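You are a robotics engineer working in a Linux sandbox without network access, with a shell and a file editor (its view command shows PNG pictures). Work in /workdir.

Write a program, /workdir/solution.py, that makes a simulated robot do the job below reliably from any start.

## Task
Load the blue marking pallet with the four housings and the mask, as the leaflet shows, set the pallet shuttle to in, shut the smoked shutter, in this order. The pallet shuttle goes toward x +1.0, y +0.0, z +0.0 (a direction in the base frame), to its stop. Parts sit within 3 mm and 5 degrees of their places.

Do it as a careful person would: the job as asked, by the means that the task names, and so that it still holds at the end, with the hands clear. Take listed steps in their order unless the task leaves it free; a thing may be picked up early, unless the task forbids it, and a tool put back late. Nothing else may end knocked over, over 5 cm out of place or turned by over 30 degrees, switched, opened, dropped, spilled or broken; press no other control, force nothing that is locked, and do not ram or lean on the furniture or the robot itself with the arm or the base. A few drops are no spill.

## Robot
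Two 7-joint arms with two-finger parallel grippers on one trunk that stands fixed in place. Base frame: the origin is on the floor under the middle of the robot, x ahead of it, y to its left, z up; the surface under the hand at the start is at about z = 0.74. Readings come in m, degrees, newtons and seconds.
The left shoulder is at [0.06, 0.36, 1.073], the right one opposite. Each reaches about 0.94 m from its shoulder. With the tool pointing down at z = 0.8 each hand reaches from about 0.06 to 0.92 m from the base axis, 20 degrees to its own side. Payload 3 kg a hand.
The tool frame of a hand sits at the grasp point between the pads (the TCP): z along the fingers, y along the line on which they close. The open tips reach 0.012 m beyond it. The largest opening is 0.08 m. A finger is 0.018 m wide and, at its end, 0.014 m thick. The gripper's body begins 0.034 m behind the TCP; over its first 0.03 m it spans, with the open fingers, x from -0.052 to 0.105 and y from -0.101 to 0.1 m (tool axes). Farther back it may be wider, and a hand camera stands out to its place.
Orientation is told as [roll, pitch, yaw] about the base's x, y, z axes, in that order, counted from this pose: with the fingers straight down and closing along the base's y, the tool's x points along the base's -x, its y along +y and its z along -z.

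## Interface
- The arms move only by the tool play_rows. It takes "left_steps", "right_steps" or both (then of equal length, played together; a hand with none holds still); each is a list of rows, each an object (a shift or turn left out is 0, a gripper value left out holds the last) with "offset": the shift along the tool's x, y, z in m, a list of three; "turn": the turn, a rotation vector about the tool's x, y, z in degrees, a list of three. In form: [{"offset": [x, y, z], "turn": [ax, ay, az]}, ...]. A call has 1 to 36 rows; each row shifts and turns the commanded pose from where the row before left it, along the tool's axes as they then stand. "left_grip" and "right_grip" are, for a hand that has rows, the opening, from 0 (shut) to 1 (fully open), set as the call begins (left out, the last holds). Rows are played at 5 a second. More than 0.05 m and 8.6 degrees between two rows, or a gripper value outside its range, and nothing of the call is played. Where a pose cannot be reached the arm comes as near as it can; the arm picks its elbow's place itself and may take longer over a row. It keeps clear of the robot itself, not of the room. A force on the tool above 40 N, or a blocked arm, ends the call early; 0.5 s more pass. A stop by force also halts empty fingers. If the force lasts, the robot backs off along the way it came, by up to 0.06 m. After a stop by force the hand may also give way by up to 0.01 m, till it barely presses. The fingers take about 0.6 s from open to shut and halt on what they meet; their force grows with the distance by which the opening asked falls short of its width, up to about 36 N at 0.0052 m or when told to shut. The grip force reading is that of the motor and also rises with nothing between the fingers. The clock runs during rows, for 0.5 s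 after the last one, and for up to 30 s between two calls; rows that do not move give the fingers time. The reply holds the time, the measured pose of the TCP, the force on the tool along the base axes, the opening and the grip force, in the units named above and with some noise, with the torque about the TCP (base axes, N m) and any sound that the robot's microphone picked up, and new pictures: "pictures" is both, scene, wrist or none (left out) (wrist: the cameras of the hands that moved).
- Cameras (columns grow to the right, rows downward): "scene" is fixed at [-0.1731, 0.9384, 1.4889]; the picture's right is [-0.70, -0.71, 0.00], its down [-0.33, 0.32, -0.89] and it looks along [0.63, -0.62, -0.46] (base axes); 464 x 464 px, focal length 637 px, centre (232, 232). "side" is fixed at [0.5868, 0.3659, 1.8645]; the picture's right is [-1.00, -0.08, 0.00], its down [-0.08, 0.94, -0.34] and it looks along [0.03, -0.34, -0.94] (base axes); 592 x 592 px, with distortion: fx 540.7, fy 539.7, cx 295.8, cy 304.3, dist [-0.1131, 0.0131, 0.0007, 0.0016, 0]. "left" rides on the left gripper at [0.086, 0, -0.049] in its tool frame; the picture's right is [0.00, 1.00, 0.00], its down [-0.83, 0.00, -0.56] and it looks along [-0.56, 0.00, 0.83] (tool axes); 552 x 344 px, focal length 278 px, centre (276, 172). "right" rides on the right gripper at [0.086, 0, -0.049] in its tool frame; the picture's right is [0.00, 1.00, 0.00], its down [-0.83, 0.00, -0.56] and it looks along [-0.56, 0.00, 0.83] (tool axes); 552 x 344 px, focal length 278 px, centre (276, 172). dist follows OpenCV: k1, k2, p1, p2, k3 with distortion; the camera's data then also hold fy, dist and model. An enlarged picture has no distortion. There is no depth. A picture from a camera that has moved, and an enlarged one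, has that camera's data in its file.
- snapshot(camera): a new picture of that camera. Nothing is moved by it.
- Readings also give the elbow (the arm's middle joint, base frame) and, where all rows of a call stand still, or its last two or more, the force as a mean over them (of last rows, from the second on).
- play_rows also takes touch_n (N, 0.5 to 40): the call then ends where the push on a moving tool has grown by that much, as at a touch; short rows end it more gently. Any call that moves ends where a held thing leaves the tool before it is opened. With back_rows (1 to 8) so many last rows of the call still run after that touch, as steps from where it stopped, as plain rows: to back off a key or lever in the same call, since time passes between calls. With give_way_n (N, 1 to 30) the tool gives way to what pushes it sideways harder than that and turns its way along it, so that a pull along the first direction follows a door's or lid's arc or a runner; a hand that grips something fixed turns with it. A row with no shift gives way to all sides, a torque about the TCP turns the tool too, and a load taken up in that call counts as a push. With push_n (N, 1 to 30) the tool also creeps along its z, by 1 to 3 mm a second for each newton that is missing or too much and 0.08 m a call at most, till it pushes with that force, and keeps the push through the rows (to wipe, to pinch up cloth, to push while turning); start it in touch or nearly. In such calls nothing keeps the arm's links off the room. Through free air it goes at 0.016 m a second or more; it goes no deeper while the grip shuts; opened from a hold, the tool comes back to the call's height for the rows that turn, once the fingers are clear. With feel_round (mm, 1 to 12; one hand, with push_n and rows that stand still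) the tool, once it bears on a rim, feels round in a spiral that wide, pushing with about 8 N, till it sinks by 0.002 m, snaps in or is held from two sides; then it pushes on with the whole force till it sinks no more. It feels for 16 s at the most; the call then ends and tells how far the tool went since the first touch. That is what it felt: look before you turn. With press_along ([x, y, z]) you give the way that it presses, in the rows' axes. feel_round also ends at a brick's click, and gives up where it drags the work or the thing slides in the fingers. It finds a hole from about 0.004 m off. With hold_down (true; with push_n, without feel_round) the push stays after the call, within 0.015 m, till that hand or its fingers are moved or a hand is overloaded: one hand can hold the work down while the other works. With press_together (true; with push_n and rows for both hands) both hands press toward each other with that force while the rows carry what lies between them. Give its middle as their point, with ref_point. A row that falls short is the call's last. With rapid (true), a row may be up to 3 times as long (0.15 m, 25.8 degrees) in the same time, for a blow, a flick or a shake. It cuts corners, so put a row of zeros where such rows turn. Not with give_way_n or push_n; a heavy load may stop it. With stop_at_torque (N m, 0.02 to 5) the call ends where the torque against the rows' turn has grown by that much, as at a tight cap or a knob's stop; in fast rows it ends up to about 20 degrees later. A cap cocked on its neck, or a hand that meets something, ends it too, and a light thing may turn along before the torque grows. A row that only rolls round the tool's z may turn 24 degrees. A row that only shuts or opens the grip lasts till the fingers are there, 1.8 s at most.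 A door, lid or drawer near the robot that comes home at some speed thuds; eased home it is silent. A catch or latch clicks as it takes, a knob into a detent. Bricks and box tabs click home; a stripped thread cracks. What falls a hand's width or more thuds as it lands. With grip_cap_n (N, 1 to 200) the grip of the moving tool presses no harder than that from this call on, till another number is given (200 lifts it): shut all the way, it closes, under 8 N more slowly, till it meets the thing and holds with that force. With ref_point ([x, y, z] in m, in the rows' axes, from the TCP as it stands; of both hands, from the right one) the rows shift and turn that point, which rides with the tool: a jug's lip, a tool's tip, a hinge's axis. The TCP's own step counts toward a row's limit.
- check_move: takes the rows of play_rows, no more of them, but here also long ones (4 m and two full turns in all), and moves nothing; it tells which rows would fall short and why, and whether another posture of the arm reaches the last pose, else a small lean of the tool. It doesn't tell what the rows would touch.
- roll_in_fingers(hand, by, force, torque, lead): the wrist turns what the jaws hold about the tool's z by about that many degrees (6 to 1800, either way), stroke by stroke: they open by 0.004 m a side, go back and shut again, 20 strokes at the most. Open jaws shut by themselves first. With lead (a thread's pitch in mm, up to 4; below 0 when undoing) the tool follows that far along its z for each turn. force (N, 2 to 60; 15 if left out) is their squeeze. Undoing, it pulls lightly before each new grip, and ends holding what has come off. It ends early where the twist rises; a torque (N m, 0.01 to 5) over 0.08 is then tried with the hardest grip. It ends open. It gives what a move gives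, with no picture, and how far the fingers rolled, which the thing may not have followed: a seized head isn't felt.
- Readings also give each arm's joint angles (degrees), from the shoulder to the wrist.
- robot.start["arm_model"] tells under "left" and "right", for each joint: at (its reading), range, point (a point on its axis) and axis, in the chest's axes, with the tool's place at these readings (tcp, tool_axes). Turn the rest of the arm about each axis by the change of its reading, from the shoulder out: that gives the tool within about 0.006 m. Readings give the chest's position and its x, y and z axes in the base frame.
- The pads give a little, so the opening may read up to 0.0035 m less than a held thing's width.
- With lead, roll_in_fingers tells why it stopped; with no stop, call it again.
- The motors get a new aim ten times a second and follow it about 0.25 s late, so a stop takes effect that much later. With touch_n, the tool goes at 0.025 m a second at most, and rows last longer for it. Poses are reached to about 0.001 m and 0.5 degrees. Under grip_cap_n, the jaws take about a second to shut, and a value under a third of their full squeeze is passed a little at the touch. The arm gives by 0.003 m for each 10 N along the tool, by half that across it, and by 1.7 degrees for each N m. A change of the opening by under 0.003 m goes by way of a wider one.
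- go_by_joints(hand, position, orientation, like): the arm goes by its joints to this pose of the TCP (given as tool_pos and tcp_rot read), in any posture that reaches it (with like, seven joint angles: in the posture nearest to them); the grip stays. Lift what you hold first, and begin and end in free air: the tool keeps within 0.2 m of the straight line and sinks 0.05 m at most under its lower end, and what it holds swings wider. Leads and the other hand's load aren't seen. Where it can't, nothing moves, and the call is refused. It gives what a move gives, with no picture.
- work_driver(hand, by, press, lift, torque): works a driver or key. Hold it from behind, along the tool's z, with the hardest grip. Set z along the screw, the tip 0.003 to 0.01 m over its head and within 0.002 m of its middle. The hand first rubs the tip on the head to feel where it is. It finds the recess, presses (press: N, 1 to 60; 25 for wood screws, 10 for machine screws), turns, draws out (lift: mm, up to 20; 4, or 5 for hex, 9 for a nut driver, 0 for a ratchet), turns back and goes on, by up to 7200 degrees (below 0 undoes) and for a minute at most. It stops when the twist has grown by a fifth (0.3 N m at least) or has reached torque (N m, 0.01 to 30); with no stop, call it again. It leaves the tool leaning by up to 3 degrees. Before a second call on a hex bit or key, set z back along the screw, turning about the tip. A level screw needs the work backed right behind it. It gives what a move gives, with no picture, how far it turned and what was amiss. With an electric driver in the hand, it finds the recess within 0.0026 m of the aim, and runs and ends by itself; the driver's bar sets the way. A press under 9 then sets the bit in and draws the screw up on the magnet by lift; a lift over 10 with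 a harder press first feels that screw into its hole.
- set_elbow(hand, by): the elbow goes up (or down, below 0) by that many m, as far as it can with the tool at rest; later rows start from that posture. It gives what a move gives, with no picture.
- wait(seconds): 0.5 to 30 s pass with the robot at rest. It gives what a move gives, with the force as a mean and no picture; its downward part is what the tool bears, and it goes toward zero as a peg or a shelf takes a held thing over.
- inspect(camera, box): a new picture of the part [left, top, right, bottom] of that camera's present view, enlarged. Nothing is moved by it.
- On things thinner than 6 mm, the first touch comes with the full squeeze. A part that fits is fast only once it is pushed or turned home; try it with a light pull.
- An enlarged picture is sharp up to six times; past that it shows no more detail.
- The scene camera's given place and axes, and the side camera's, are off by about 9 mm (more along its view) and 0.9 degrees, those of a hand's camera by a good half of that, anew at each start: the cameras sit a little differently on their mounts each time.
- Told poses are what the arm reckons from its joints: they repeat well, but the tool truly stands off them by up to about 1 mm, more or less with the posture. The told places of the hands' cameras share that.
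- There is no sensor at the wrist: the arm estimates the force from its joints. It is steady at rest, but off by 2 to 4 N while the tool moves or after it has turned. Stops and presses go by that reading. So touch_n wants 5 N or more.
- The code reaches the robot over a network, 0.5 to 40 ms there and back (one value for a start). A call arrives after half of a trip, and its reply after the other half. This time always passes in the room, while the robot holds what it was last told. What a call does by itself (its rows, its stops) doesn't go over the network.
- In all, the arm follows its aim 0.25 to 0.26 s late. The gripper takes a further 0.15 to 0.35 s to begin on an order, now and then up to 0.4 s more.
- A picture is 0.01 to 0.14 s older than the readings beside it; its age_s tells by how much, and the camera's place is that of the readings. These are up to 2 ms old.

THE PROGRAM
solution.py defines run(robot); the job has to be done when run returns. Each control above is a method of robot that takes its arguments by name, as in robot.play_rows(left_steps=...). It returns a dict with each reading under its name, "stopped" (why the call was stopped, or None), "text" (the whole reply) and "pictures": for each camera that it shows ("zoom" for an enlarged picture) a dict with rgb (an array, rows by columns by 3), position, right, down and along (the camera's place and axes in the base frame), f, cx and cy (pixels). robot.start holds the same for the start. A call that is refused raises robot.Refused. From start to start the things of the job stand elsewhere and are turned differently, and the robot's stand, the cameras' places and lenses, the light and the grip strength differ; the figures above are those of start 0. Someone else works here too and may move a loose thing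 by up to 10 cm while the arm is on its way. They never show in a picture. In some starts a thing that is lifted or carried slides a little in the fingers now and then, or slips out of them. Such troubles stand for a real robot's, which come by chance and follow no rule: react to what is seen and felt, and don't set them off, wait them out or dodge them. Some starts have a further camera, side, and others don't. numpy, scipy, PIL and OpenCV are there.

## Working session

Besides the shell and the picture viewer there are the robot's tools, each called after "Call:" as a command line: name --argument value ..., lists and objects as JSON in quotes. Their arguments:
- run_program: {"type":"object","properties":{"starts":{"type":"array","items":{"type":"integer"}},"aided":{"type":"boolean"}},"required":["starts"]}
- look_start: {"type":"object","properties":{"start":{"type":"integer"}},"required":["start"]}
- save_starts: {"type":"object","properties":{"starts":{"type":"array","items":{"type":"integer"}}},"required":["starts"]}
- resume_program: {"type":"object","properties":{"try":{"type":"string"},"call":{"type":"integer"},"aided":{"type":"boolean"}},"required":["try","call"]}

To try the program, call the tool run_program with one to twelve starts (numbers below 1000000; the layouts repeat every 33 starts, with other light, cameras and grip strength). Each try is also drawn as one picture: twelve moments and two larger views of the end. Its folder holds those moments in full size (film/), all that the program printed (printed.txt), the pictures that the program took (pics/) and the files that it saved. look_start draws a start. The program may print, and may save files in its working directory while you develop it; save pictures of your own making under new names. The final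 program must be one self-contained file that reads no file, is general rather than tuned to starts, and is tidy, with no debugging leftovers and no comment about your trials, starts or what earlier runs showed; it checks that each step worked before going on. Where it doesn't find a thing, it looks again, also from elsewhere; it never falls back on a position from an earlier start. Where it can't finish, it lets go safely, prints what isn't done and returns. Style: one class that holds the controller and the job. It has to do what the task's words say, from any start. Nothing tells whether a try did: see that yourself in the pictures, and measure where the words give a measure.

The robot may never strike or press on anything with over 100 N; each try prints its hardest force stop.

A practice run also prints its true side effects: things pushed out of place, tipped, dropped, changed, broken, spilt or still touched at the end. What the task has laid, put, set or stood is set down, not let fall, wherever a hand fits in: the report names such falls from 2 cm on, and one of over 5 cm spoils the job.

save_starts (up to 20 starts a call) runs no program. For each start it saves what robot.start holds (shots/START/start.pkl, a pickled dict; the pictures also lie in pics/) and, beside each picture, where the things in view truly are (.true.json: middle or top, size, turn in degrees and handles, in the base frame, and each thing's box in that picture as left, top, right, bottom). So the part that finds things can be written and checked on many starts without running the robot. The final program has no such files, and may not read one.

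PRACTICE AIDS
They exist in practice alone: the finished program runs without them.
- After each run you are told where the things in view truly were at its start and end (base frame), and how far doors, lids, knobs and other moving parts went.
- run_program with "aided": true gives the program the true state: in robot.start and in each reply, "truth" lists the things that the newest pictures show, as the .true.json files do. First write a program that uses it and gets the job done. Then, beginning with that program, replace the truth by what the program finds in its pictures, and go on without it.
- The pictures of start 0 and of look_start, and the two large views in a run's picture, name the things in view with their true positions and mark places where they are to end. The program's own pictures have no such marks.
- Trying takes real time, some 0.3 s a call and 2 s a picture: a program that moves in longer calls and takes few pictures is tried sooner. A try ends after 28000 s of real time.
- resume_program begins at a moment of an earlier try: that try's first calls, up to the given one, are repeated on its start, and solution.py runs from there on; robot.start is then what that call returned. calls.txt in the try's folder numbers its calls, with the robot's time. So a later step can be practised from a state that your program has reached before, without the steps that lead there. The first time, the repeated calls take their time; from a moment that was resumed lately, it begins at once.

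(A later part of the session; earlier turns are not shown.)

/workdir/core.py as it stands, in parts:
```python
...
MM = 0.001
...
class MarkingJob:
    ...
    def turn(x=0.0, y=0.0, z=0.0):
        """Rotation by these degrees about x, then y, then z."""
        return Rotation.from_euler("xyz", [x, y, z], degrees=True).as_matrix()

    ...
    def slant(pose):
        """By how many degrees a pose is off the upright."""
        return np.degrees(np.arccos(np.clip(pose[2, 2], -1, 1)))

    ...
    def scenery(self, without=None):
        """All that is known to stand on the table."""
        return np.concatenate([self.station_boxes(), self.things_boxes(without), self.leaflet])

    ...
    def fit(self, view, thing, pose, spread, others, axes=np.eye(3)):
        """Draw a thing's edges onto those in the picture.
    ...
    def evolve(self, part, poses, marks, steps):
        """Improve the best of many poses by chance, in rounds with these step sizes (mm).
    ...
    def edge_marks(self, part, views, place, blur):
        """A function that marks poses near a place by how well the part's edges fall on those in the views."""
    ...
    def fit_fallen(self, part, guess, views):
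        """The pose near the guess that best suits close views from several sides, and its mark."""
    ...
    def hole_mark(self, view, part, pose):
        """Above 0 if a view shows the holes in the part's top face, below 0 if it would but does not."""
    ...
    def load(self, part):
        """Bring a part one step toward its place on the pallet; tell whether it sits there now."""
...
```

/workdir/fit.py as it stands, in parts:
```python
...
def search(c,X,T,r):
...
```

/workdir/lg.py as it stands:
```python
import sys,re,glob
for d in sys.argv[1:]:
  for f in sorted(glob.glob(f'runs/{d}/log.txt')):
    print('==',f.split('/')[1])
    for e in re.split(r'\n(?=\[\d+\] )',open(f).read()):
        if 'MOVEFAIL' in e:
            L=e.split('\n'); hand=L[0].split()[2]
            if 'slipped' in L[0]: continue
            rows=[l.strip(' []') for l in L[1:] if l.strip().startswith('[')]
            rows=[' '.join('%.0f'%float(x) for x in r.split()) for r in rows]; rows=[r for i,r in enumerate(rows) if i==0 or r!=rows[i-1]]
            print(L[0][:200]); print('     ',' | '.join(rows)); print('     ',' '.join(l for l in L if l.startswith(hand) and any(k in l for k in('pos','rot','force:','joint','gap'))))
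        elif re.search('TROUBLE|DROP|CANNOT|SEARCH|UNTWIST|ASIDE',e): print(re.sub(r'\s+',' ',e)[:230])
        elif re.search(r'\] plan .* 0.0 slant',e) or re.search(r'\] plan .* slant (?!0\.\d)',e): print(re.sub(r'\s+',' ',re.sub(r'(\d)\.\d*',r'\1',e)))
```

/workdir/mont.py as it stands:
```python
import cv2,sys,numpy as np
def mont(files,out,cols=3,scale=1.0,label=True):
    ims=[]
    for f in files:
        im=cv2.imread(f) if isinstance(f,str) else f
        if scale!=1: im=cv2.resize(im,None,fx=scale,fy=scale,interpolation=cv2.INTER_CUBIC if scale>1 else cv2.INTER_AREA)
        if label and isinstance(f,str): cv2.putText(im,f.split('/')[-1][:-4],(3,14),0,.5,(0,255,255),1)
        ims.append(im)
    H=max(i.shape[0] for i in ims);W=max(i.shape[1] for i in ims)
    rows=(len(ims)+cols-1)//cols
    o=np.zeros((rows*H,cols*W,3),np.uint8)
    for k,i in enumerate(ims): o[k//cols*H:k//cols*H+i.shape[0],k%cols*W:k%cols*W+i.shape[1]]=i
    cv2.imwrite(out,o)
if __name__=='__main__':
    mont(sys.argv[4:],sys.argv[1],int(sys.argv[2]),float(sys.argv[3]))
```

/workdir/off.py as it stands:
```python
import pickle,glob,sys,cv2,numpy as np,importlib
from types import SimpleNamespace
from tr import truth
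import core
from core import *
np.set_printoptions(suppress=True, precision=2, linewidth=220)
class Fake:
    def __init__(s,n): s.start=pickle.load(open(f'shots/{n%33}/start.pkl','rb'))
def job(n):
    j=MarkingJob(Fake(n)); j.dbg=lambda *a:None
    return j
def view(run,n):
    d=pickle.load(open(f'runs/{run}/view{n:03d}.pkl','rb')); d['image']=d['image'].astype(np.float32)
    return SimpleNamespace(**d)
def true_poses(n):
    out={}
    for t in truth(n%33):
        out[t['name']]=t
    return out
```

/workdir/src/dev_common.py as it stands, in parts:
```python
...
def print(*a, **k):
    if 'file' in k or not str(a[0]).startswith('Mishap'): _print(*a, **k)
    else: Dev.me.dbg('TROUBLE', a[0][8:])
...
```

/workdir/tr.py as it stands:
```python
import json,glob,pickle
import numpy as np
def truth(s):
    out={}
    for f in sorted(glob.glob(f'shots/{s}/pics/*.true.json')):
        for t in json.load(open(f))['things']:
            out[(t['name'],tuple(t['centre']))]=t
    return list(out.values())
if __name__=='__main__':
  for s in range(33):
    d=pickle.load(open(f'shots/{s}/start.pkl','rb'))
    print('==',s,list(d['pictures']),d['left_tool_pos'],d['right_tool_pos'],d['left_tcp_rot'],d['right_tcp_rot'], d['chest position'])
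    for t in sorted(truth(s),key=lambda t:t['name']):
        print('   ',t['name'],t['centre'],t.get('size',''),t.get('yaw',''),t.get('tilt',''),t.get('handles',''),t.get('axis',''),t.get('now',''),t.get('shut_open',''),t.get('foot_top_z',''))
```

Call:
run_program --starts '[3,19,23,2,10,18,32,29]'

```text
start 3: the program ran to its end; ended at 1443 s after 871 calls; force stops 0; side effects: none; picture: runs/027_start3/film.png
truly, at the start (base frame, m): sensor housing middle [0.312, 0.155, 0.751], turned 102.0 degrees; sensor housing middle [0.496, -0.203, 0.751], turned 46.0 degrees; sensor housing middle [0.714, 0.199, 0.751], turned 162.0 degrees; sensor housing middle [0.433, -0.23, 0.751], turned 106.0 degrees; marking mask middle [0.496, 0.353, 0.751], turned 130.0 degrees; pallet shuttle middle [0.423, -0.01, 0.763], slid to 0.0 (shut 0.0, open 0.195); smoked shutter middle [0.568, -0.01, 0.894], slid to 0.0846 (shut 0.0, open 0.085); leaflet middle [0.715, -0.375, 0.873], turned -94.0 degrees; marking pallet middle [0.435, -0.01, 0.785], turned -90.0 degrees
truly, at the end (base frame, m): sensor housing middle [0.63, 0.038, 0.782], turned 90.0 degrees; sensor housing middle [0.631, 0.007, 0.782], turned 90.0 degrees; sensor housing middle [0.63, -0.027, 0.782], turned -89.0 degrees; sensor housing middle [0.631, -0.058, 0.782], turned -90.0 degrees; marking mask middle [0.631, -0.011, 0.804], turned 90.0 degrees; pallet shuttle middle [0.618, -0.01, 0.763], slid to 0.195 (shut 0.0, open 0.195); smoked shutter middle [0.568, -0.01, 0.81], slid to -0.0 (shut 0.0, open 0.085)
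truly, parts that move: pallet shuttle slides from 0 (shut) to 195 (open) mm: 0 at the start, 0 to 195 on the way, 195 at the end; smoked shutter slides from 0 (shut) to 85 (open) mm: 84.6 at the start, -0 to 84.6 on the way, -0 at the end
Done: the pallet is loaded, the shuttle is in and the shutter is shut.

start 19: the program ran to its end; ended at 813 s after 498 calls; force stops 0; side effects: none; picture: runs/027_start19/film.png
truly, at the start (base frame, m): sensor housing middle [0.346, 0.166, 0.751], turned 132.0 degrees; sensor housing middle [0.402, -0.185, 0.751], turned -43.0 degrees; sensor housing middle [0.361, 0.35, 0.751], turned 161.0 degrees; sensor housing middle [0.519, -0.213, 0.751], turned 155.0 degrees; marking mask middle [0.586, 0.31, 0.751], turned 112.0 degrees; pallet shuttle middle [0.423, -0.01, 0.763], slid to 0.0 (shut 0.0, open 0.195); smoked shutter middle [0.568, -0.01, 0.894], slid to 0.0846 (shut 0.0, open 0.085); leaflet middle [0.744, -0.384, 0.873], turned -90.0 degrees; marking pallet middle [0.435, -0.01, 0.785], turned -90.0 degrees
truly, at the end (base frame, m): sensor housing middle [0.63, 0.039, 0.782], turned 90.0 degrees; sensor housing middle [0.629, 0.008, 0.782], turned -90.0 degrees; sensor housing middle [0.63, -0.026, 0.782], turned 90.0 degrees; sensor housing middle [0.63, -0.057, 0.782], turned 90.0 degrees; marking mask middle [0.629, -0.009, 0.804], turned 90.0 degrees; pallet shuttle middle [0.618, -0.01, 0.763], slid to 0.195 (shut 0.0, open 0.195); smoked shutter middle [0.568, -0.01, 0.81], slid to -0.0 (shut 0.0, open 0.085)
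truly, parts that move: pallet shuttle slides from 0 (shut) to 195 (open) mm: 0 at the start, 0 to 195 on the way, 195 at the end; smoked shutter slides from 0 (shut) to 85 (open) mm: 84.6 at the start, -0 to 84.6 on the way, -0 at the end
Done: the pallet is loaded, the shuttle is in and the shutter is shut.

start 23: the program ran to its end; ended at 1019 s after 589 calls; force stops 0; side effects: none; picture: runs/027_start23/film.png
truly, at the start (base frame, m): sensor housing middle [0.823, 0.396, 0.751], turned -123.0 degrees; sensor housing middle [0.827, -0.165, 0.751], turned -29.0 degrees; sensor housing middle [0.774, 0.248, 0.751], turned -142.0 degrees; sensor housing middle [0.743, -0.158, 0.751], turned -156.0 degrees; marking mask middle [0.686, 0.26, 0.751], turned 87.0 degrees; pallet shuttle middle [0.773, 0.04, 0.763], slid to 0.0 (shut 0.0, open 0.195); smoked shutter middle [0.918, 0.04, 0.894], slid to 0.0846 (shut 0.0, open 0.085); marking pallet middle [0.785, 0.04, 0.785], turned -90.0 degrees
truly, at the end (base frame, m): 
truly, parts that move: pallet shuttle slides from 0 (shut) to 195 (open) mm: 0 at the start, 0 to 0.2 on the way, 0.2 at the end; smoked shutter slides from 0 (shut) to 85 (open) mm: 84.6 at the start, 84.6 to 84.6 on the way, 84.6 at the end
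Not done: load the black housing, load the gold housing, load the mask, set the shuttle to in, shut the shutter.

start 2: the program ran to its end; ended at 907 s after 591 calls; force stops 0; side effects: none; picture: runs/027_start2/film.png
truly, at the start (base frame, m): sensor housing middle [0.348, 0.22, 0.751], turned 111.0 degrees; sensor housing middle [0.436, -0.233, 0.751], turned 135.0 degrees; sensor housing middle [0.559, 0.395, 0.751], turned 165.0 degrees; sensor housing middle [0.46, -0.168, 0.751], turned 65.0 degrees; marking mask middle [0.651, 0.255, 0.751], turned -26.0 degrees; pallet shuttle middle [0.473, 0.04, 0.763], slid to 0.0 (shut 0.0, open 0.195); smoked shutter middle [0.618, 0.04, 0.894], slid to 0.0846 (shut 0.0, open 0.085); marking pallet middle [0.485, 0.04, 0.785], turned -90.0 degrees; leaflet middle [0.833, -0.318, 0.873], turned -91.0 degrees
truly, at the end (base frame, m): sensor housing middle [0.68, 0.088, 0.782], turned 90.0 degrees; sensor housing middle [0.68, 0.057, 0.782], turned 90.0 degrees; sensor housing middle [0.68, 0.023, 0.782], turned -90.0 degrees; sensor housing middle [0.68, -0.008, 0.782], turned 90.0 degrees; marking mask middle [0.68, 0.039, 0.804], turned 90.0 degrees; pallet shuttle middle [0.668, 0.04, 0.763], slid to 0.195 (shut 0.0, open 0.195); smoked shutter middle [0.618, 0.04, 0.81], slid to -0.0 (shut 0.0, open 0.085)
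truly, parts that move: pallet shuttle slides from 0 (shut) to 195 (open) mm: 0 at the start, 0 to 195 on the way, 195 at the end; smoked shutter slides from 0 (shut) to 85 (open) mm: 84.6 at the start, -0 to 84.6 on the way, -0 at the end
Done: the pallet is loaded, the shuttle is in and the shutter is shut.

start 10: the program ran to its end; ended at 887 s after 555 calls; force stops 0; side effects: none; picture: runs/027_start10/film.png
truly, at the start (base frame, m): sensor housing middle [0.714, 0.228, 0.751], turned -4.0 degrees; sensor housing middle [0.601, 0.041, 0.751], turned -94.0 degrees; sensor housing middle [0.792, 0.212, 0.751], turned 150.0 degrees; sensor housing middle [0.725, -0.197, 0.751], turned 13.0 degrees; marking mask middle [0.832, 0.323, 0.751], turned 20.0 degrees; pallet shuttle middle [0.723, -0.01, 0.763], slid to 0.0 (shut 0.0, open 0.195); smoked shutter middle [0.868, -0.01, 0.894], slid to 0.0846 (shut 0.0, open 0.085)
truly, at the end (base frame, m): sensor housing middle [0.735, 0.039, 0.782], turned -90.0 degrees; sensor housing middle [0.849, -0.044, 0.76], turned 77.0 degrees; sensor housing middle [0.792, 0.212, 0.751], turned 150.0 degrees; sensor housing middle [0.725, -0.197, 0.751], turned 13.0 degrees; marking mask middle [0.832, 0.323, 0.751], turned 20.0 degrees; pallet shuttle middle [0.723, -0.01, 0.763], slid to -0.0 (shut 0.0, open 0.195); smoked shutter middle [0.868, -0.01, 0.894], slid to 0.0846 (shut 0.0, open 0.085)
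truly, parts that move: pallet shuttle slides from 0 (shut) to 195 (open) mm: 0 at the start, 0 to 0.1 on the way, -0 at the end; smoked shutter slides from 0 (shut) to 85 (open) mm: 84.6 at the start, 84.6 to 84.6 on the way, 84.6 at the end
Not done: load the silver housing, load the black housing, load the gold housing, load the mask, set the shuttle to in, shut the shutter.

start 18: the program ran to its end; ended at 796 s after 515 calls; force stops 0; side effects: none; picture: runs/027_start18/film.png
truly, at the start (base frame, m): sensor housing middle [0.658, 0.219, 0.751], turned 72.0 degrees; sensor housing middle [0.62, -0.148, 0.751], turned 124.0 degrees; sensor housing middle [0.757, 0.246, 0.751], turned -125.0 degrees; sensor housing middle [0.476, -0.14, 0.751], turned 91.0 degrees; marking mask middle [0.609, 0.317, 0.751], turned 179.0 degrees; pallet shuttle middle [0.573, 0.04, 0.763], slid to 0.0 (shut 0.0, open 0.195); smoked shutter middle [0.718, 0.04, 0.894], slid to 0.0846 (shut 0.0, open 0.085); marking pallet middle [0.585, 0.04, 0.785], turned -90.0 degrees; leaflet middle [0.899, -0.32, 0.873], turned -90.0 degrees
truly, at the end (base frame, m): sensor housing middle [0.78, 0.088, 0.782], turned 90.0 degrees; sensor housing middle [0.78, 0.057, 0.782], turned 90.0 degrees; sensor housing middle [0.78, 0.023, 0.782], turned 90.0 degrees; sensor housing middle [0.78, -0.008, 0.782], turned 91.0 degrees; marking mask middle [0.78, 0.039, 0.804], turned 91.0 degrees; pallet shuttle middle [0.768, 0.04, 0.763], slid to 0.1949 (shut 0.0, open 0.195); smoked shutter middle [0.718, 0.04, 0.81], slid to -0.0 (shut 0.0, open 0.085)
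truly, parts that move: pallet shuttle slides from 0 (shut) to 195 (open) mm: 0 at the start, 0 to 194.9 on the way, 194.9 at the end; smoked shutter slides from 0 (shut) to 85 (open) mm: 84.6 at the start, -0 to 84.6 on the way, -0 at the end
Done: the pallet is loaded, the shuttle is in and the shutter is shut.

start 32: the program ran to its end; ended at 1004 s after 594 calls; force stops 0; side effects: none; picture: runs/027_start32/film.png
truly, at the start (base frame, m): sensor housing middle [0.655, 0.214, 0.751], turned -45.0 degrees; sensor housing middle [0.774, -0.318, 0.751], turned -66.0 degrees; sensor housing middle [0.648, 0.328, 0.751], turned 21.0 degrees; sensor housing middle [0.757, -0.202, 0.751], turned -65.0 degrees; marking mask middle [0.796, 0.291, 0.751], turned 84.0 degrees; pallet shuttle middle [0.673, 0.04, 0.763], slid to 0.0 (shut 0.0, open 0.195); smoked shutter middle [0.818, 0.04, 0.894], slid to 0.0846 (shut 0.0, open 0.085); marking pallet middle [0.685, 0.04, 0.785], turned -90.0 degrees
truly, at the end (base frame, m): sensor housing middle [0.88, 0.088, 0.782], turned -90.0 degrees; sensor housing middle [0.88, 0.057, 0.782], turned -91.0 degrees; sensor housing middle [0.88, 0.023, 0.782], turned 90.0 degrees; sensor housing middle [0.88, -0.008, 0.782], turned 90.0 degrees; marking mask middle [0.88, 0.04, 0.804], turned 90.0 degrees; pallet shuttle middle [0.868, 0.04, 0.763], slid to 0.195 (shut 0.0, open 0.195); smoked shutter middle [0.818, 0.04, 0.81], slid to -0.0 (shut 0.0, open 0.085)
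truly, parts that move: pallet shuttle slides from 0 (shut) to 195 (open) mm: 0 at the start, 0 to 195 on the way, 195 at the end; smoked shutter slides from 0 (shut) to 85 (open) mm: 84.6 at the start, -0 to 84.6 on the way, -0 at the end
Done: the pallet is loaded, the shuttle is in and the shutter is shut.

start 29: the program ran to its end; ended at 558 s after 363 calls; force stops 0; side effects: none; picture: runs/027_start29/film.png
truly, at the start (base frame, m): sensor housing middle [0.748, 0.4, 0.751], turned -45.0 degrees; sensor housing middle [0.666, -0.145, 0.751], turned 28.0 degrees; sensor housing middle [0.765, 0.217, 0.751], turned 119.0 degrees; sensor housing middle [0.596, -0.123, 0.751], turned -133.0 degrees; marking mask middle [0.835, 0.38, 0.751], turned -84.0 degrees; pallet shuttle middle [0.723, 0.04, 0.763], slid to 0.0 (shut 0.0, open 0.195); smoked shutter middle [0.868, 0.04, 0.894], slid to 0.0846 (shut 0.0, open 0.085)
truly, at the end (base frame, m): sensor housing middle [0.93, 0.089, 0.782], turned -90.0 degrees; sensor housing middle [0.93, 0.058, 0.782], turned 90.0 degrees; sensor housing middle [0.93, 0.024, 0.782], turned 90.0 degrees; sensor housing middle [0.931, -0.007, 0.782], turned -90.0 degrees; marking mask middle [0.931, 0.04, 0.804], turned -90.0 degrees; pallet shuttle middle [0.918, 0.04, 0.763], slid to 0.195 (shut 0.0, open 0.195); smoked shutter middle [0.868, 0.04, 0.81], slid to -0.0 (shut 0.0, open 0.085)
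truly, parts that move: pallet shuttle slides from 0 (shut) to 195 (open) mm: 0 at the start, 0 to 195 on the way, 195 at the end; smoked shutter slides from 0 (shut) to 85 (open) mm: 84.6 at the start, -0 to 84.6 on the way, -0 at the end
Done: the pallet is loaded, the shuttle is in and the shutter is shut.
```

```bash
cd /workdir; python3 lg.py 027_start23 027_start10 | cut -c1-200 | awk '!/SEARCH tilt/' | head -75; python3 lg.py 027_start3 | cut -c1-260 | grep -v "SEARCH .*guess"
```

```text
== 027_start23
[135] plan silver housing right [ 826 -164 764 150 10 0 ] [639 115 764 90 10 0 ] 0 slant 0 0
[187] DROP silver housing [-60.25 35.55 49.12]
[187] TROUBLE (dropped).
[258] SEARCH silver housing guess [702.72 90.08 762.82] found [700.85 78.11 767.37] mark 0.46 [60, 61, 62, 63, 64]
[258] plan silver housing left [701 76 791 -73 19 0] [625 115 781 0 -20 0 ] 0 slant 89 50
[313] SEARCH silver housing guess [639.75 115.11 762.39] found [624.02 114.86 751.28] mark 0.66 [66, 67, 68, 69, 70]
[323] plan silver housing left [623 115 766 -89 -17 0 ] [784 58 796 -90 -20 0 ] 0 slant 2 0
[354] plan black housing left [773 248 763 -52 -0 0 ] [639 115 763 -90 -0 0 ] 0 slant 0 0
[406] DROP black housing [ 10.71 -134.09 51.06]
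[406] TROUBLE (dropped).
[440] SEARCH black housing guess [ 800.97 -141.77 751. ] found [ 801.12 -142.03 751. ] mark 0.66 [81, 82, 83, 84, 85]
[451] plan black housing right [ 801 -143 764 89 -10 -0] [ 639 -138 764 90 45 0 ] 0 slant 178 125
[500] SEARCH black housing guess [ 639.75 -149.89 756.14] found [ 640.09 -140.58 752.19] mark 0.62 [87, 88, 89, 90, 91]
[510] plan black housing right [ 639 -136 767 90 45 -0 ] [ 639 -102 765 90 -20 0 ] 0 slant 178 115
[560] SEARCH black housing guess [639.75 -89.89 755.52] found [641.11 -95.87 751.45] mark 0.66 [93, 94, 95, 96, 97]
[570] plan black housing right [641 -96 765 90 -11 -0] [ 639 -138 764 90 45 0 ] 0 slant 178 125
[620] SEARCH black housing guess [ 639.75 -149.89 756.14] found [ 639.3 -140.67 751.58] mark 0.62 [99, 100, 101, 102, 103]
[629] plan black housing right [ 638 -137 767 90 44 -1] [ 639 -102 765 90 -20 0 ] 0 slant 178 115
[678] SEARCH black housing guess [639.75 -89.89 755.52] found [639.9 -95.93 751.32] mark 0.65 [105, 106, 107, 108, 109]
[688] plan black housing right [640 -97 765 91 -10 0] [ 639 -138 764 90 45 0 ] 0 slant 178 125
[736] SEARCH black housing guess [ 639.75 -149.89 756.14] found [ 639.95 -140.33 752.11] mark 0.62 [111, 112, 113, 114, 115]
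[746] plan black housing right [ 639 -136 767 89 45 -0] [ 639 -102 765 90 -20 0 ] 0 slant 179 115
[797] SEARCH black housing guess [639.75 -89.89 755.52] found [641.26 -94.63 750.63] mark 0.65 [117, 118, 119, 120, 121]
[807] plan black housing right [641 -95 764 90 -11 0] [ 639 -138 764 90 45 0 ] 0 slant 178 125
[857] SEARCH black housing guess [ 639.75 -149.89 756.14] found [ 639.46 -140.81 751.5 ] mark 0.62 [123, 124, 125, 126, 127]
[868] plan black housing right [ 639 -137 767 90 44 -0] [ 639 -102 765 90 -20 0 ] 0 slant 179 115
[917] SEARCH black housing guess [639.75 -89.89 755.52] found [639.75 -96.71 751.26] mark 0.66 [129, 130, 131, 132, 133]
[928] plan black housing right [639 -97 765 90 -11 -0] [ 639 -138 764 90 45 0 ] 0 slant 178 125
[979] SEARCH black housing guess [ 639.75 -149.89 756.14] found [ 639.07 -141.13 751.68] mark 0.62 [135, 136, 137, 138, 139]
[988] plan black housing right [ 639 -137 767 90 45 0] [ 639 -102 765 90 -20 0 ] 0 slant 179 115
== 027_start10
[84] TROUBLE the red housing slipped out of the fingers.
[110] SEARCH red housing guess [704.83 228.78 751.01] found [704.78 229.09 751.14] mark 0.72 [32, 33, 34, 35, 36]
[120] plan red housing left [704 229 765 -87 -8 0] [734 38 795 -89 -10 0 ] 0 slant 1 0
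[168] DROP silver housing [23.57 56.99 62.72]
[168] TROUBLE (dropped).
[230] SEARCH silver housing guess [844.84 -40.66 764.88] found [848.05 -43.75 760.83] mark 0.47 [57, 58, 59, 60, 61]
[230] TROUBLE no grasp silver housing [113.37 -33.8 -18.79]
[230] TROUBLE no hand can get at the silver housing.
[294] SEARCH silver housing guess [847.28 -41.21 766.25] found [847.87 -43.44 760.66] mark 0.49 [76, 77, 78, 79, 80]
[294] TROUBLE no grasp silver housing [113.18 -33.49 -18.95]
[294] TROUBLE no hand can get at the silver housing.
[360] SEARCH silver housing guess [846.79 -39.96 763.17] found [847.21 -43.71 760.62] mark 0.48 [96, 97, 98, 99, 100]
[360] TROUBLE no grasp silver housing [112.53 -33.77 -19. ]
[360] TROUBLE no hand can get at the silver housing.
[425] SEARCH silver housing guess [845.92 -39.52 762.37] found [848.73 -43.64 759.97] mark 0.49 [114, 115, 116, 117, 118]
[425] TROUBLE no grasp silver housing [114.05 -33.7 -19.64]
[425] TROUBLE no hand can get at the silver housing.
[490] SEARCH silver housing guess [847.2 -42.7 766.66] found [847.71 -43.4 760.5 ] mark 0.48 [134, 135, 136, 137, 138]
[490] TROUBLE no grasp silver housing [113.02 -33.46 -19.12]
[490] TROUBLE no hand can get at the silver housing.
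[552] SEARCH silver housing guess [843.01 -40.44 766.12] found [847.81 -43.13 760.06] mark 0.49 [154, 155, 156, 157, 158]
[552] TROUBLE no grasp silver housing [113.13 -33.18 -19.55]
[552] TROUBLE no hand can get at the silver housing.
[618] SEARCH silver housing guess [844.27 -41.46 766.68] found [848.09 -43.14 760.35] mark 0.49 [174, 175, 176, 177, 178]
[618] TROUBLE no grasp silver housing [113.4 -33.2 -19.27]
[618] TROUBLE no hand can get at the silver housing.
[680] SEARCH silver housing guess [845.79 -39.17 763.1 ] found [847.37 -43.22 760.93] mark 0.48 [193, 194, 195, 196, 197]
[680] TROUBLE no grasp silver housing [112.68 -33.27 -18.68]
[680] TROUBLE no hand can get at the silver housing.
[746] SEARCH silver housing guess [846.69 -39.48 761.63] found [848.2 -43.39 758.98] mark 0.49 [213, 214, 215, 216, 217]
[746] TROUBLE no grasp silver housing [113.51 -33.45 -20.63]
[746] TROUBLE no hand can get at the silver housing.
[808] SEARCH silver housing guess [845.31 -40.84 764.06] found [847.77 -43.4 759.96] mark 0.49 [234, 235, 236, 237, 238]
[808] TROUBLE no grasp silver housing [113.08 -33.45 -19.66]
[808] TROUBLE no hand can get at the silver housing.
[872] SEARCH silver housing guess [847.82 -38.5 760.01] found [848.24 -43.5 759.87] mark 0.48 [254, 255, 256, 257, 258]
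[872] TROUBLE no grasp silver housing [113.56 -33.55 -19.74]
[872] TROUBLE no hand can get at the silver housing.
== 027_start3
[125] DROP silver housing [-56.71 -68.39 52.65]
[125] TROUBLE (dropped).
[193] SEARCH tilt 104.72
[193] plan silver housing right [317 -99 771 -31 -24 7] [290 76 765 90 45 0 ] 0 slant 104 35
[215] DROP loosen [-10. 0. 0.]
[257] SEARCH tilt 89.0
[257] plan silver housing left [291 73 766 -91 9 0] [ 289 65 766 -180 10 0 ] 0 slant 89 90
[270] TROUBLE the silver housing is not where it was seen.
[333] SEARCH tilt 89.77
[333] plan silver housing left [301 142 767 -95 31 0 ] [290 76 768 -90 -20 0 ] 0 slant 89 38
[378] UNTWIST left [-116.0, 15.0, 149.0, 142.4, -9.6, 51.2, -50.0]
[386] UNTWISTED left [-9.1, -41.3, -15.8, 147.6, -10.7, 72.9, -17.9] None
[399] SEARCH tilt 2.31
[399] plan silver housing right [291 76 765 90 18 -1] [435 8 796 90 20 -0 ] 0 slant 2 0
[439] plan black housing left [714 203 766 72 32 -0 ] [ 287 65 766 -180 32 -0 ] 0 slant 0 0
[493] DROP black housing [-20.45 73.44 57.46]
[493] TROUBLE (dropped).
[541] SEARCH tilt 1.47
[541] plan black housing left [414 118 774 -60 -10 -1] [290 74 768 -90 -10 -0 ] 0 slant 1 0
[652] DROP gold housing [-46.25 -86.91 54.12]
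[652] TROUBLE (dropped).
[715] SEARCH tilt 178.75
[715] plan gold housing right [345 -93 772 109 9 -1] [290 65 764 90 10 0 ] 0 slant 178 180
[771] SEARCH tilt 178.25
[781] plan gold housing right [291 68 767 90 43 -0] [422 180 765 0 -20 0 ] 0 slant 178 115
[830] SEARCH tilt 179.59
[830] plan gold housing left [428 180 765 0 -10 -0] [442 187 764 45 45 0 ] 0 slant 179 125
[883] SEARCH tilt 177.08
[883] TROUBLE no grasp gold housing [ 5.7 198.02 -28.92]
[914] DROP drag left [431.11 195.94 775.65 -44.3 -8.84 0. ] [ 0. 30.]
[949] SEARCH tilt 178.8
[959] plan gold housing left [446 194 766 45 46 0] [435 192 765 -90 -20 0 ] 0 slant 178 115
[1008] SEARCH tilt 178.52
[1020] plan gold housing left [436 190 764 -91 -11 0 ] [442 187 764 45 45 0 ] 0 slant 178 125
[1034] TROUBLE the gold housing slipped out of the fingers.
[1093] SEARCH tilt 88.26
[1093] TROUBLE no grasp gold housing [ 5.73 202.78 -29.43]
[1093] DROP drag left [ 428.15 194.66 775.95 -184.56 9.76 0. ] [ 0. 30.]
[1152] SEARCH tilt 89.07
[1152] TROUBLE no grasp gold housing [ 5.99 217.53 -28.49]
[1181] DROP drag left [ 427.86 209.55 776.61 -186.55 11.06 0. ] [ 0. 30.]
[1222] SEARCH tilt 89.97
[1234] plan gold housing left [441 228 768 -95 31 0 ] [290 76 768 -90 -20 0 ] 0 slant 89 38
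[1276] UNTWIST left [-122.8, 51.3, 161.6, 154.2, -14.6, 75.8, 48.8]
[1283] UNTWISTED left [-9.4, -41.4, -15.4, 147.8, -10.9, 72.9, -17.7] None
[1292] SEARCH tilt 2.31
[1292] plan gold housing right [290 75 765 89 7 -0] [435 -58 795 90 10 -0 ] 0 slant 2 0
[1369] CANNOT right [[300.48 -9.9 826.87 0. -25. 0. ] [300.48 -9.9 786.87 0. -25. 0. ] [495.08 -9.9 786.87 0. -25. 0. ]]
[1369] CANNOT left [[300.48 -9.9 826.87 0. -25. 0. ] [300.48 -9.9 786.87 0. -25. 0. ] [495.08 -9.9 786.87 0. -25. 0. ]]
[1400] UNTWIST right [139.0, 38.3, -92.1, 148.7, -61.5, 2.1, 118.5]
[1408] UNTWISTED right [-8.9, -41.5, -16.0, 147.7, -10.9, 73.0, -17.9] None
```

```bash
cd /workdir && cat > r1.py <<'EOF'
from off import *
import re,sys,pickle
ev=[]
for f in sorted(glob.glob('runs/01[6-9]_*/log.txt')+glob.glob('runs/02[0-7]_*/log.txt')):
    run=f.split('/')[1]; last=None
    for l in open(f):
        m=re.search(r'SEARCH (\w+ housing) guess .* found \[([^\]]*)\].*mark (\S+) (\[.*\])',l)
        if m and float(m[3])>0.3:
            p=np.array(m[2].split(),float)
            if last is not None and norm(p-last)<3 and 'start23' not in run: continue
            last=p; ev.append((run,m[1],p/1000,eval(m[4])))
k=int(sys.argv[1]); out=[]
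for run,name,p,ns in ev[k::2]:
    j=job(int(run.split('start')[1])); V=[view(run,n) for n in ns]; j.station=V[0].station
    for q in j.parts+[j.pallet]: q.pose=V[0].poses[q.name]
    part=[q for q in j.parts if q.name==name][0]
    pose,mark=j.fit_fallen(part,j.pose(p),V)
    out.append((run,name,ns,pose,mark))
pickle.dump(out,open(f'v/roll{k}.pk','wb')); print(len(out))
EOF
export OMP_NUM_THREADS=1; (timeout 570 python3 r1.py 0 & timeout 570 python3 r1.py 1; wait)
```

```text
78
79
```

```bash
cd /workdir && python3 ov.py 5 0.5 027_start23:81,82,83,84,85,87,88,89,90,91,93,94,95,96,97
```

```text
(no output)
```

View /workdir/v/a.png

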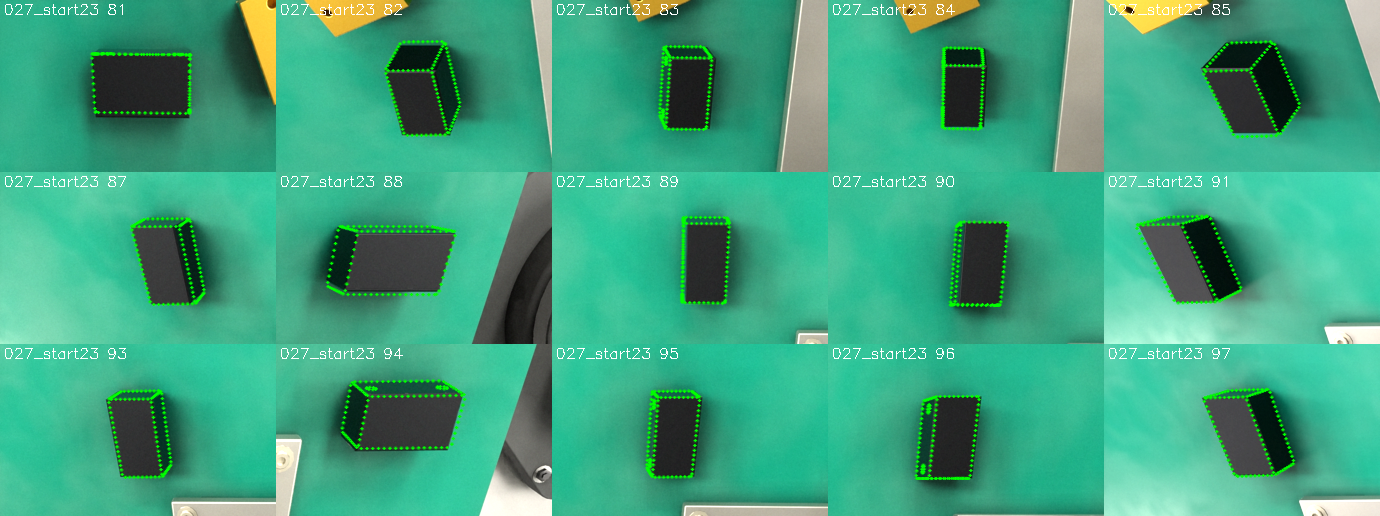

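```bash
cd /workdir && cat > r2.py <<'EOF'
from off import *
import pickle,sys
k=int(sys.argv[1]); out=[]
for run,name,ns,pose,mark in pickle.load(open(f'v/roll{k}.pk','rb')):
    j=job(int(run.split('start')[1])); V=[view(run,n) for n in ns]; j.station=V[0].station
    for q in j.parts+[j.pallet]: q.pose=V[0].poses[q.name]
    part=[q for q in j.parts if q.name==name][0]; others=j.scenery(without=part)
    R=[pose@j.pose(axes=j.turn(x=r)) for r in (0,90,180,270)]
    H=np.array([[j.hole_mark(v,part,p) for v in V] for p in R])
    plain=SimpleNamespace(boxes=part.boxes,edges=part.edges[:-16])
    S=np.array([[j.fit(v,plain,p,[2*MM]*3+[3]*3,others)[1] for v in V] for p in R[:2]])
    S2=np.array([[j.fit(v,plain,p,[.7*MM]*3+[1.5]*3,others)[1] for v in V] for p in R[:2]])
    E=[];E2=[]
    for p in R[:2]:
        m=j.edge_marks(plain,V,p[:3,3],0.5*MM); b=j.evolve(plain if 0 else part,p[None],m,[0.7,0.5,0.3]); E.append(m(b[:1])[0]); E2.append(b[0][2,3])
    out.append((run,name,ns,pose,mark,H,S,S2,np.array(E),np.array(E2),[j.slant(p) for p in R]))
pickle.dump(out,open(f'v/rollb{k}.pk','wb'))
EOF
export OMP_NUM_THREADS=1; (timeout 570 python3 r2.py 0 & timeout 570 python3 r2.py 1; wait)
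cat > r3.py <<'EOF'
import pickle,numpy as np
np.set_printoptions(suppress=True,precision=2,linewidth=200)
D=pickle.load(open('v/rollb0.pk','rb'))+pickle.load(open('v/rollb1.pk','rb')); D.sort(key=lambda d:(d[0],d[2]))
known=[];
for run,name,ns,pose,mark,H,S,S2,E,Z,sl in D:
    h=H.sum(1); b=h.argmax(); sg=1 if b%2==0 else -1
    f=np.array([(S[0]-S[1]).mean(),(S2[0]-S2[1]).mean(),E[0]-E[1]])*sg
    if h[b]>0.15: known.append((*f,sg))
    if h[b]<=0.15 or f.min()<0: print(run,name[:5],ns[0],'sl %.0f'%sl[b],'h',np.roll(h,-b),'shape',f,'fit agrees' if sg>0 else 'FIT DIFFERS')
k=np.array(known); print(len(k),(k>0).mean(0),k.mean(0),k.std(0))
EOF
python3 r3.py
```

```text
016_start0 silve 61 sl 179 h [ 0.   -0.12 -0.99 -0.01] shape [-0.24 -0.34 -0.1 ] FIT DIFFERS
016_start0 black 213 sl 89 h [ 0.08 -0.83 -0.1   0.  ] shape [0.22 0.24 0.1 ] fit agrees
016_start0 black 255 sl 90 h [ 0.08 -0.93 -0.15  0.  ] shape [0.29 0.29 0.12] fit agrees
016_start0 black 261 sl 89 h [ 0.08 -0.84 -0.11  0.  ] shape [0.3  0.3  0.08] fit agrees
016_start12 gold  132 sl 5 h [ 2.03 -0.01  0.   -0.11] shape [ 0.01 -0.11  0.09] fit agrees
016_start12 gold  141 sl 178 h [ 0.   -0.32 -0.89  0.  ] shape [0.18 0.13 0.07] fit agrees
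016_start12 gold  153 sl 179 h [ 0.   -0.13 -0.93 -0.21] shape [0.2  0.17 0.13] fit agrees
016_start13 red h 73 sl 86 h [ 0.12  0.   -0.12 -0.83] shape [0.19 0.18 0.07] fit agrees
016_start13 red h 79 sl 92 h [ 0.   -0.8  -0.44  0.  ] shape [0.14 0.08 0.06] fit agrees
016_start13 gold  125 sl 179 h [ 0.   -0.2  -0.85 -0.04] shape [0.21 0.2  0.12] fit agrees
016_start13 gold  131 sl 179 h [ 0.   -0.12 -0.94 -0.19] shape [0.24 0.24 0.11] fit agrees
016_start13 gold  137 sl 89 h [ 0.13 -0.19  0.   -0.09] shape [0.25 0.25 0.09] fit agrees
016_start13 gold  148 sl 166 h [ 0.   -0.13 -0.9  -0.23] shape [0.26 0.29 0.07] fit agrees
016_start13 gold  171 sl 89 h [ 0.11 -0.92 -0.1   0.  ] shape [0.12 0.09 0.08] FIT DIFFERS
016_start13 gold  177 sl 91 h [ 0.13  0.   -0.15 -0.93] shape [0.24 0.25 0.07] fit agrees
016_start13 gold  183 sl 90 h [ 0.12  0.   -0.14 -0.92] shape [0.28 0.28 0.08] fit agrees
016_start14 gold  75 sl 179 h [ 0.   -0.03 -0.94 -0.06] shape [-0.22 -0.31 -0.12] FIT DIFFERS
016_start14 gold  102 sl 178 h [ 0.   -0.16 -0.87 -0.22] shape [0.21 0.32 0.07] fit agrees
016_start14 gold  108 sl 179 h [ 0.   -0.2  -0.93 -0.14] shape [0.22 0.21 0.05] fit agrees
016_start14 gold  114 sl 90 h [ 0.12 -0.05  0.02 -0.17] shape [0.32 0.33 0.07] fit agrees
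016_start6 silve 56 sl 150 h [ 0.   -0.14 -0.8  -0.14] shape [0.14 0.11 0.12] fit agrees
016_start6 silve 62 sl 90 h [ 0.12 -0.05  0.04 -0.14] shape [0.28 0.37 0.14] fit agrees
016_start6 black 107 sl 90 h [ 0.07 -0.94 -0.17  0.  ] shape [0.29 0.3  0.08] fit agrees
020_start0 silve 63 sl 90 h [ 0.01  0.   -0.07 -0.94] shape [0.29 0.25 0.07] fit agrees
020_start0 black 90 sl 89 h [ 0.08  0.   -0.18 -0.88] shape [0.31 0.26 0.13] fit agrees
020_start12 gold  84 sl 177 h [ 0.   -0.23 -0.89  0.  ] shape [0.15 0.18 0.04] fit agrees
020_start12 gold  90 sl 90 h [ 0.   -0.94 -0.36  0.  ] shape [0.1  0.13 0.05] fit agrees
020_start26 red h 37 sl 90 h [ 0.    0.   -0.29 -0.91] shape [0.18 0.1  0.06] fit agrees
020_start6 silve 51 sl 89 h [ 0.08  0.   -0.15 -1.02] shape [0.21 0.16 0.07] fit agrees
020_start6 silve 57 sl 90 h [ 0.    0.   -0.12 -0.94] shape [0.2  0.17 0.06] fit agrees
020_start6 black 91 sl 82 h [ 0.08 -0.9  -0.13  0.  ] shape [0.3  0.26 0.11] fit agrees
020_start6 gold  124 sl 89 h [ 0.06 -0.95 -0.08  0.  ] shape [0.26 0.31 0.13] fit agrees
020_start6 gold  130 sl 87 h [ 0.09 -0.94 -0.18  0.  ] shape [0.17 0.17 0.07] FIT DIFFERS
021_start0 black 1 sl 89 h [ 0.08 -0.88 -0.19  0.  ] shape [0.25 0.28 0.1 ] fit agrees
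021_start0 black 6 sl 89 h [ 0.08  0.   -0.19 -0.91] shape [0.2  0.24 0.09] fit agrees
021_start0 black 11 sl 90 h [ 0.11 -0.83 -0.18  0.  ] shape [0.29 0.23 0.09] fit agrees
022_start0 black 1 sl 90 h [ 0.1  -0.92 -0.18  0.  ] shape [0.3  0.34 0.11] fit agrees
022_start0 black 6 sl 91 h [ 0.07 -0.88 -0.15  0.  ] shape [0.26 0.22 0.12] fit agrees
022_start0 black 11 sl 92 h [ 0.08  0.   -0.16 -0.88] shape [0.28 0.3  0.15] fit agrees
022_start0 black 16 sl 92 h [ 0.14 -0.88 -0.14  0.  ] shape [0.18 0.2  0.1 ] fit agrees
024_start26 red h 21 sl 89 h [ 0.   -0.82 -0.27  0.  ] shape [0.05 0.11 0.05] fit agrees
025_start0 black 35 sl 89 h [ 0.09  0.   -0.18 -0.88] shape [0.32 0.25 0.11] fit agrees
025_start0 black 40 sl 90 h [ 0.1  -0.87 -0.16  0.  ] shape [0.27 0.22 0.11] fit agrees
026_start26 red h 27 sl 91 h [ 0.    0.   -0.26 -0.9 ] shape [0.13 0.11 0.05] fit agrees
026_start26 red h 32 sl 89 h [ 0.    0.   -0.17 -0.83] shape [0.16 0.14 0.08] fit agrees
026_start26 red h 38 sl 88 h [ 0.03 -0.75 -0.08  0.  ] shape [0.16 0.18 0.07] FIT DIFFERS
027_start18 silve 46 sl 179 h [ 0.   -0.06 -0.88 -0.19] shape [0.2  0.14 0.04] fit agrees
027_start18 silve 52 sl 90 h [ 0.    0.   -0.01 -0.84] shape [0.14 0.18 0.05] fit agrees
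027_start18 silve 70 sl 90 h [ 0.07 -0.9   0.    0.  ] shape [0.07 0.12 0.04] fit agrees
027_start19 gold  74 sl 179 h [ 0.   -0.1  -0.85 -0.21] shape [0.27 0.32 0.1 ] fit agrees
027_start19 gold  80 sl 90 h [-0.04 -0.04 -0.11 -0.15] shape [0.31 0.26 0.15] fit agrees
027_start2 black 69 sl 179 h [ 0.   -0.14 -0.92 -0.11] shape [0.2  0.18 0.03] fit agrees
027_start2 black 75 sl 177 h [ 0.   -0.13 -0.92 -0.21] shape [0.17 0.21 0.07] fit agrees
027_start2 black 116 sl 90 h [ 0.14  0.   -0.11 -0.9 ] shape [0.24 0.25 0.12] fit agrees
027_start23 black 81 sl 178 h [ 0.   -0.16 -0.83 -0.02] shape [0.2  0.22 0.12] fit agrees
027_start23 black 87 sl 180 h [ 0.   -0.   -0.94 -0.18] shape [-0.22 -0.23 -0.14] FIT DIFFERS
027_start23 black 93 sl 178 h [ 0.   -0.15 -0.95 -0.12] shape [0.17 0.25 0.12] fit agrees
027_start23 black 99 sl 180 h [ 0.   -0.19 -0.94 -0.  ] shape [-0.3  -0.37 -0.15] FIT DIFFERS
027_start23 black 105 sl 179 h [ 0.   -0.17 -0.9  -0.11] shape [0.23 0.25 0.09] fit agrees
027_start23 black 111 sl 179 h [ 0.   -0.21 -0.99 -0.01] shape [-0.3  -0.32 -0.15] FIT DIFFERS
027_start23 black 117 sl 178 h [ 0.   -0.15 -0.95 -0.12] shape [0.22 0.22 0.12] fit agrees
027_start23 black 123 sl 179 h [ 0.   -0.   -0.97 -0.18] shape [-0.28 -0.29 -0.14] FIT DIFFERS
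027_start23 black 129 sl 179 h [ 0.   -0.16 -0.92 -0.11] shape [0.23 0.25 0.13] fit agrees
027_start23 black 135 sl 179 h [ 0.   -0.01 -0.99 -0.21] shape [-0.24 -0.27 -0.14] FIT DIFFERS
027_start3 silve 58 sl 106 h [ 0.06 -0.88 -0.15  0.  ] shape [-0.14 -0.18 -0.07] FIT DIFFERS
027_start3 silve 96 sl 88 h [ 0.07 -1.06 -0.13  0.  ] shape [0.17 0.22 0.09] FIT DIFFERS
027_start3 gold  147 sl 179 h [ 0.   -0.16 -0.87 -0.1 ] shape [0.3  0.34 0.07] fit agrees
027_start3 gold  153 sl 178 h [ 0.   -0.1  -0.96 -0.2 ] shape [0.13 0.1  0.09] fit agrees
027_start3 gold  159 sl 179 h [ 0.   -0.38 -0.96  0.  ] shape [-0.19 -0.14 -0.05] fit agrees
027_start3 gold  165 sl 178 h [ 0.   -0.33 -0.85  0.  ] shape [0.2  0.13 0.08] fit agrees
027_start3 gold  170 sl 178 h [ 0.   -0.36 -0.88  0.  ] shape [0.18 0.16 0.09] fit agrees
027_start3 gold  176 sl 178 h [ 0.   -0.07 -0.9  -0.07] shape [-0.2  -0.22 -0.07] fit agrees
027_start3 gold  200 sl 89 h [ 0.1  -0.89 -0.06  0.  ] shape [0.19 0.17 0.06] FIT DIFFERS
027_start3 gold  205 sl 89 h [ 0.14 -0.82 -0.05  0.  ] shape [0.25 0.24 0.09] FIT DIFFERS
027_start3 gold  210 sl 180 h [ 0.   -0.03 -0.88 -0.03] shape [-0.24 -0.23 -0.1 ] FIT DIFFERS
027_start32 silve 45 sl 91 h [ 0.05  0.   -0.31 -0.8 ] shape [0.15 0.07 0.07] fit agrees
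027_start32 silve 51 sl 86 h [ 0.07 -0.95 -0.22  0.  ] shape [0.19 0.02 0.02] FIT DIFFERS
027_start32 black 84 sl 179 h [ 0.   -0.01 -0.93 -0.02] shape [-0.14 -0.19 -0.06] FIT DIFFERS
027_start32 black 90 sl 178 h [ 0.   -0.19 -0.83 -0.06] shape [0.11 0.19 0.11] fit agrees
027_start32 black 96 sl 178 h [ 0.   -0.06 -0.86 -0.06] shape [-0.25 -0.25 -0.08] FIT DIFFERS
027_start32 gold  120 sl 91 h [ 0.    0.   -0.23 -0.94] shape [0.14 0.1  0.02] fit agrees
027_start32 gold  126 sl 173 h [ 0.   -0.04 -0.95 -0.21] shape [-0.07 -0.04 -0.01] fit agrees
76 [1.   0.99 1.   1.  ] [0.25 0.25 0.09 1.  ] [0.07 0.09 0.04 0.  ]
```

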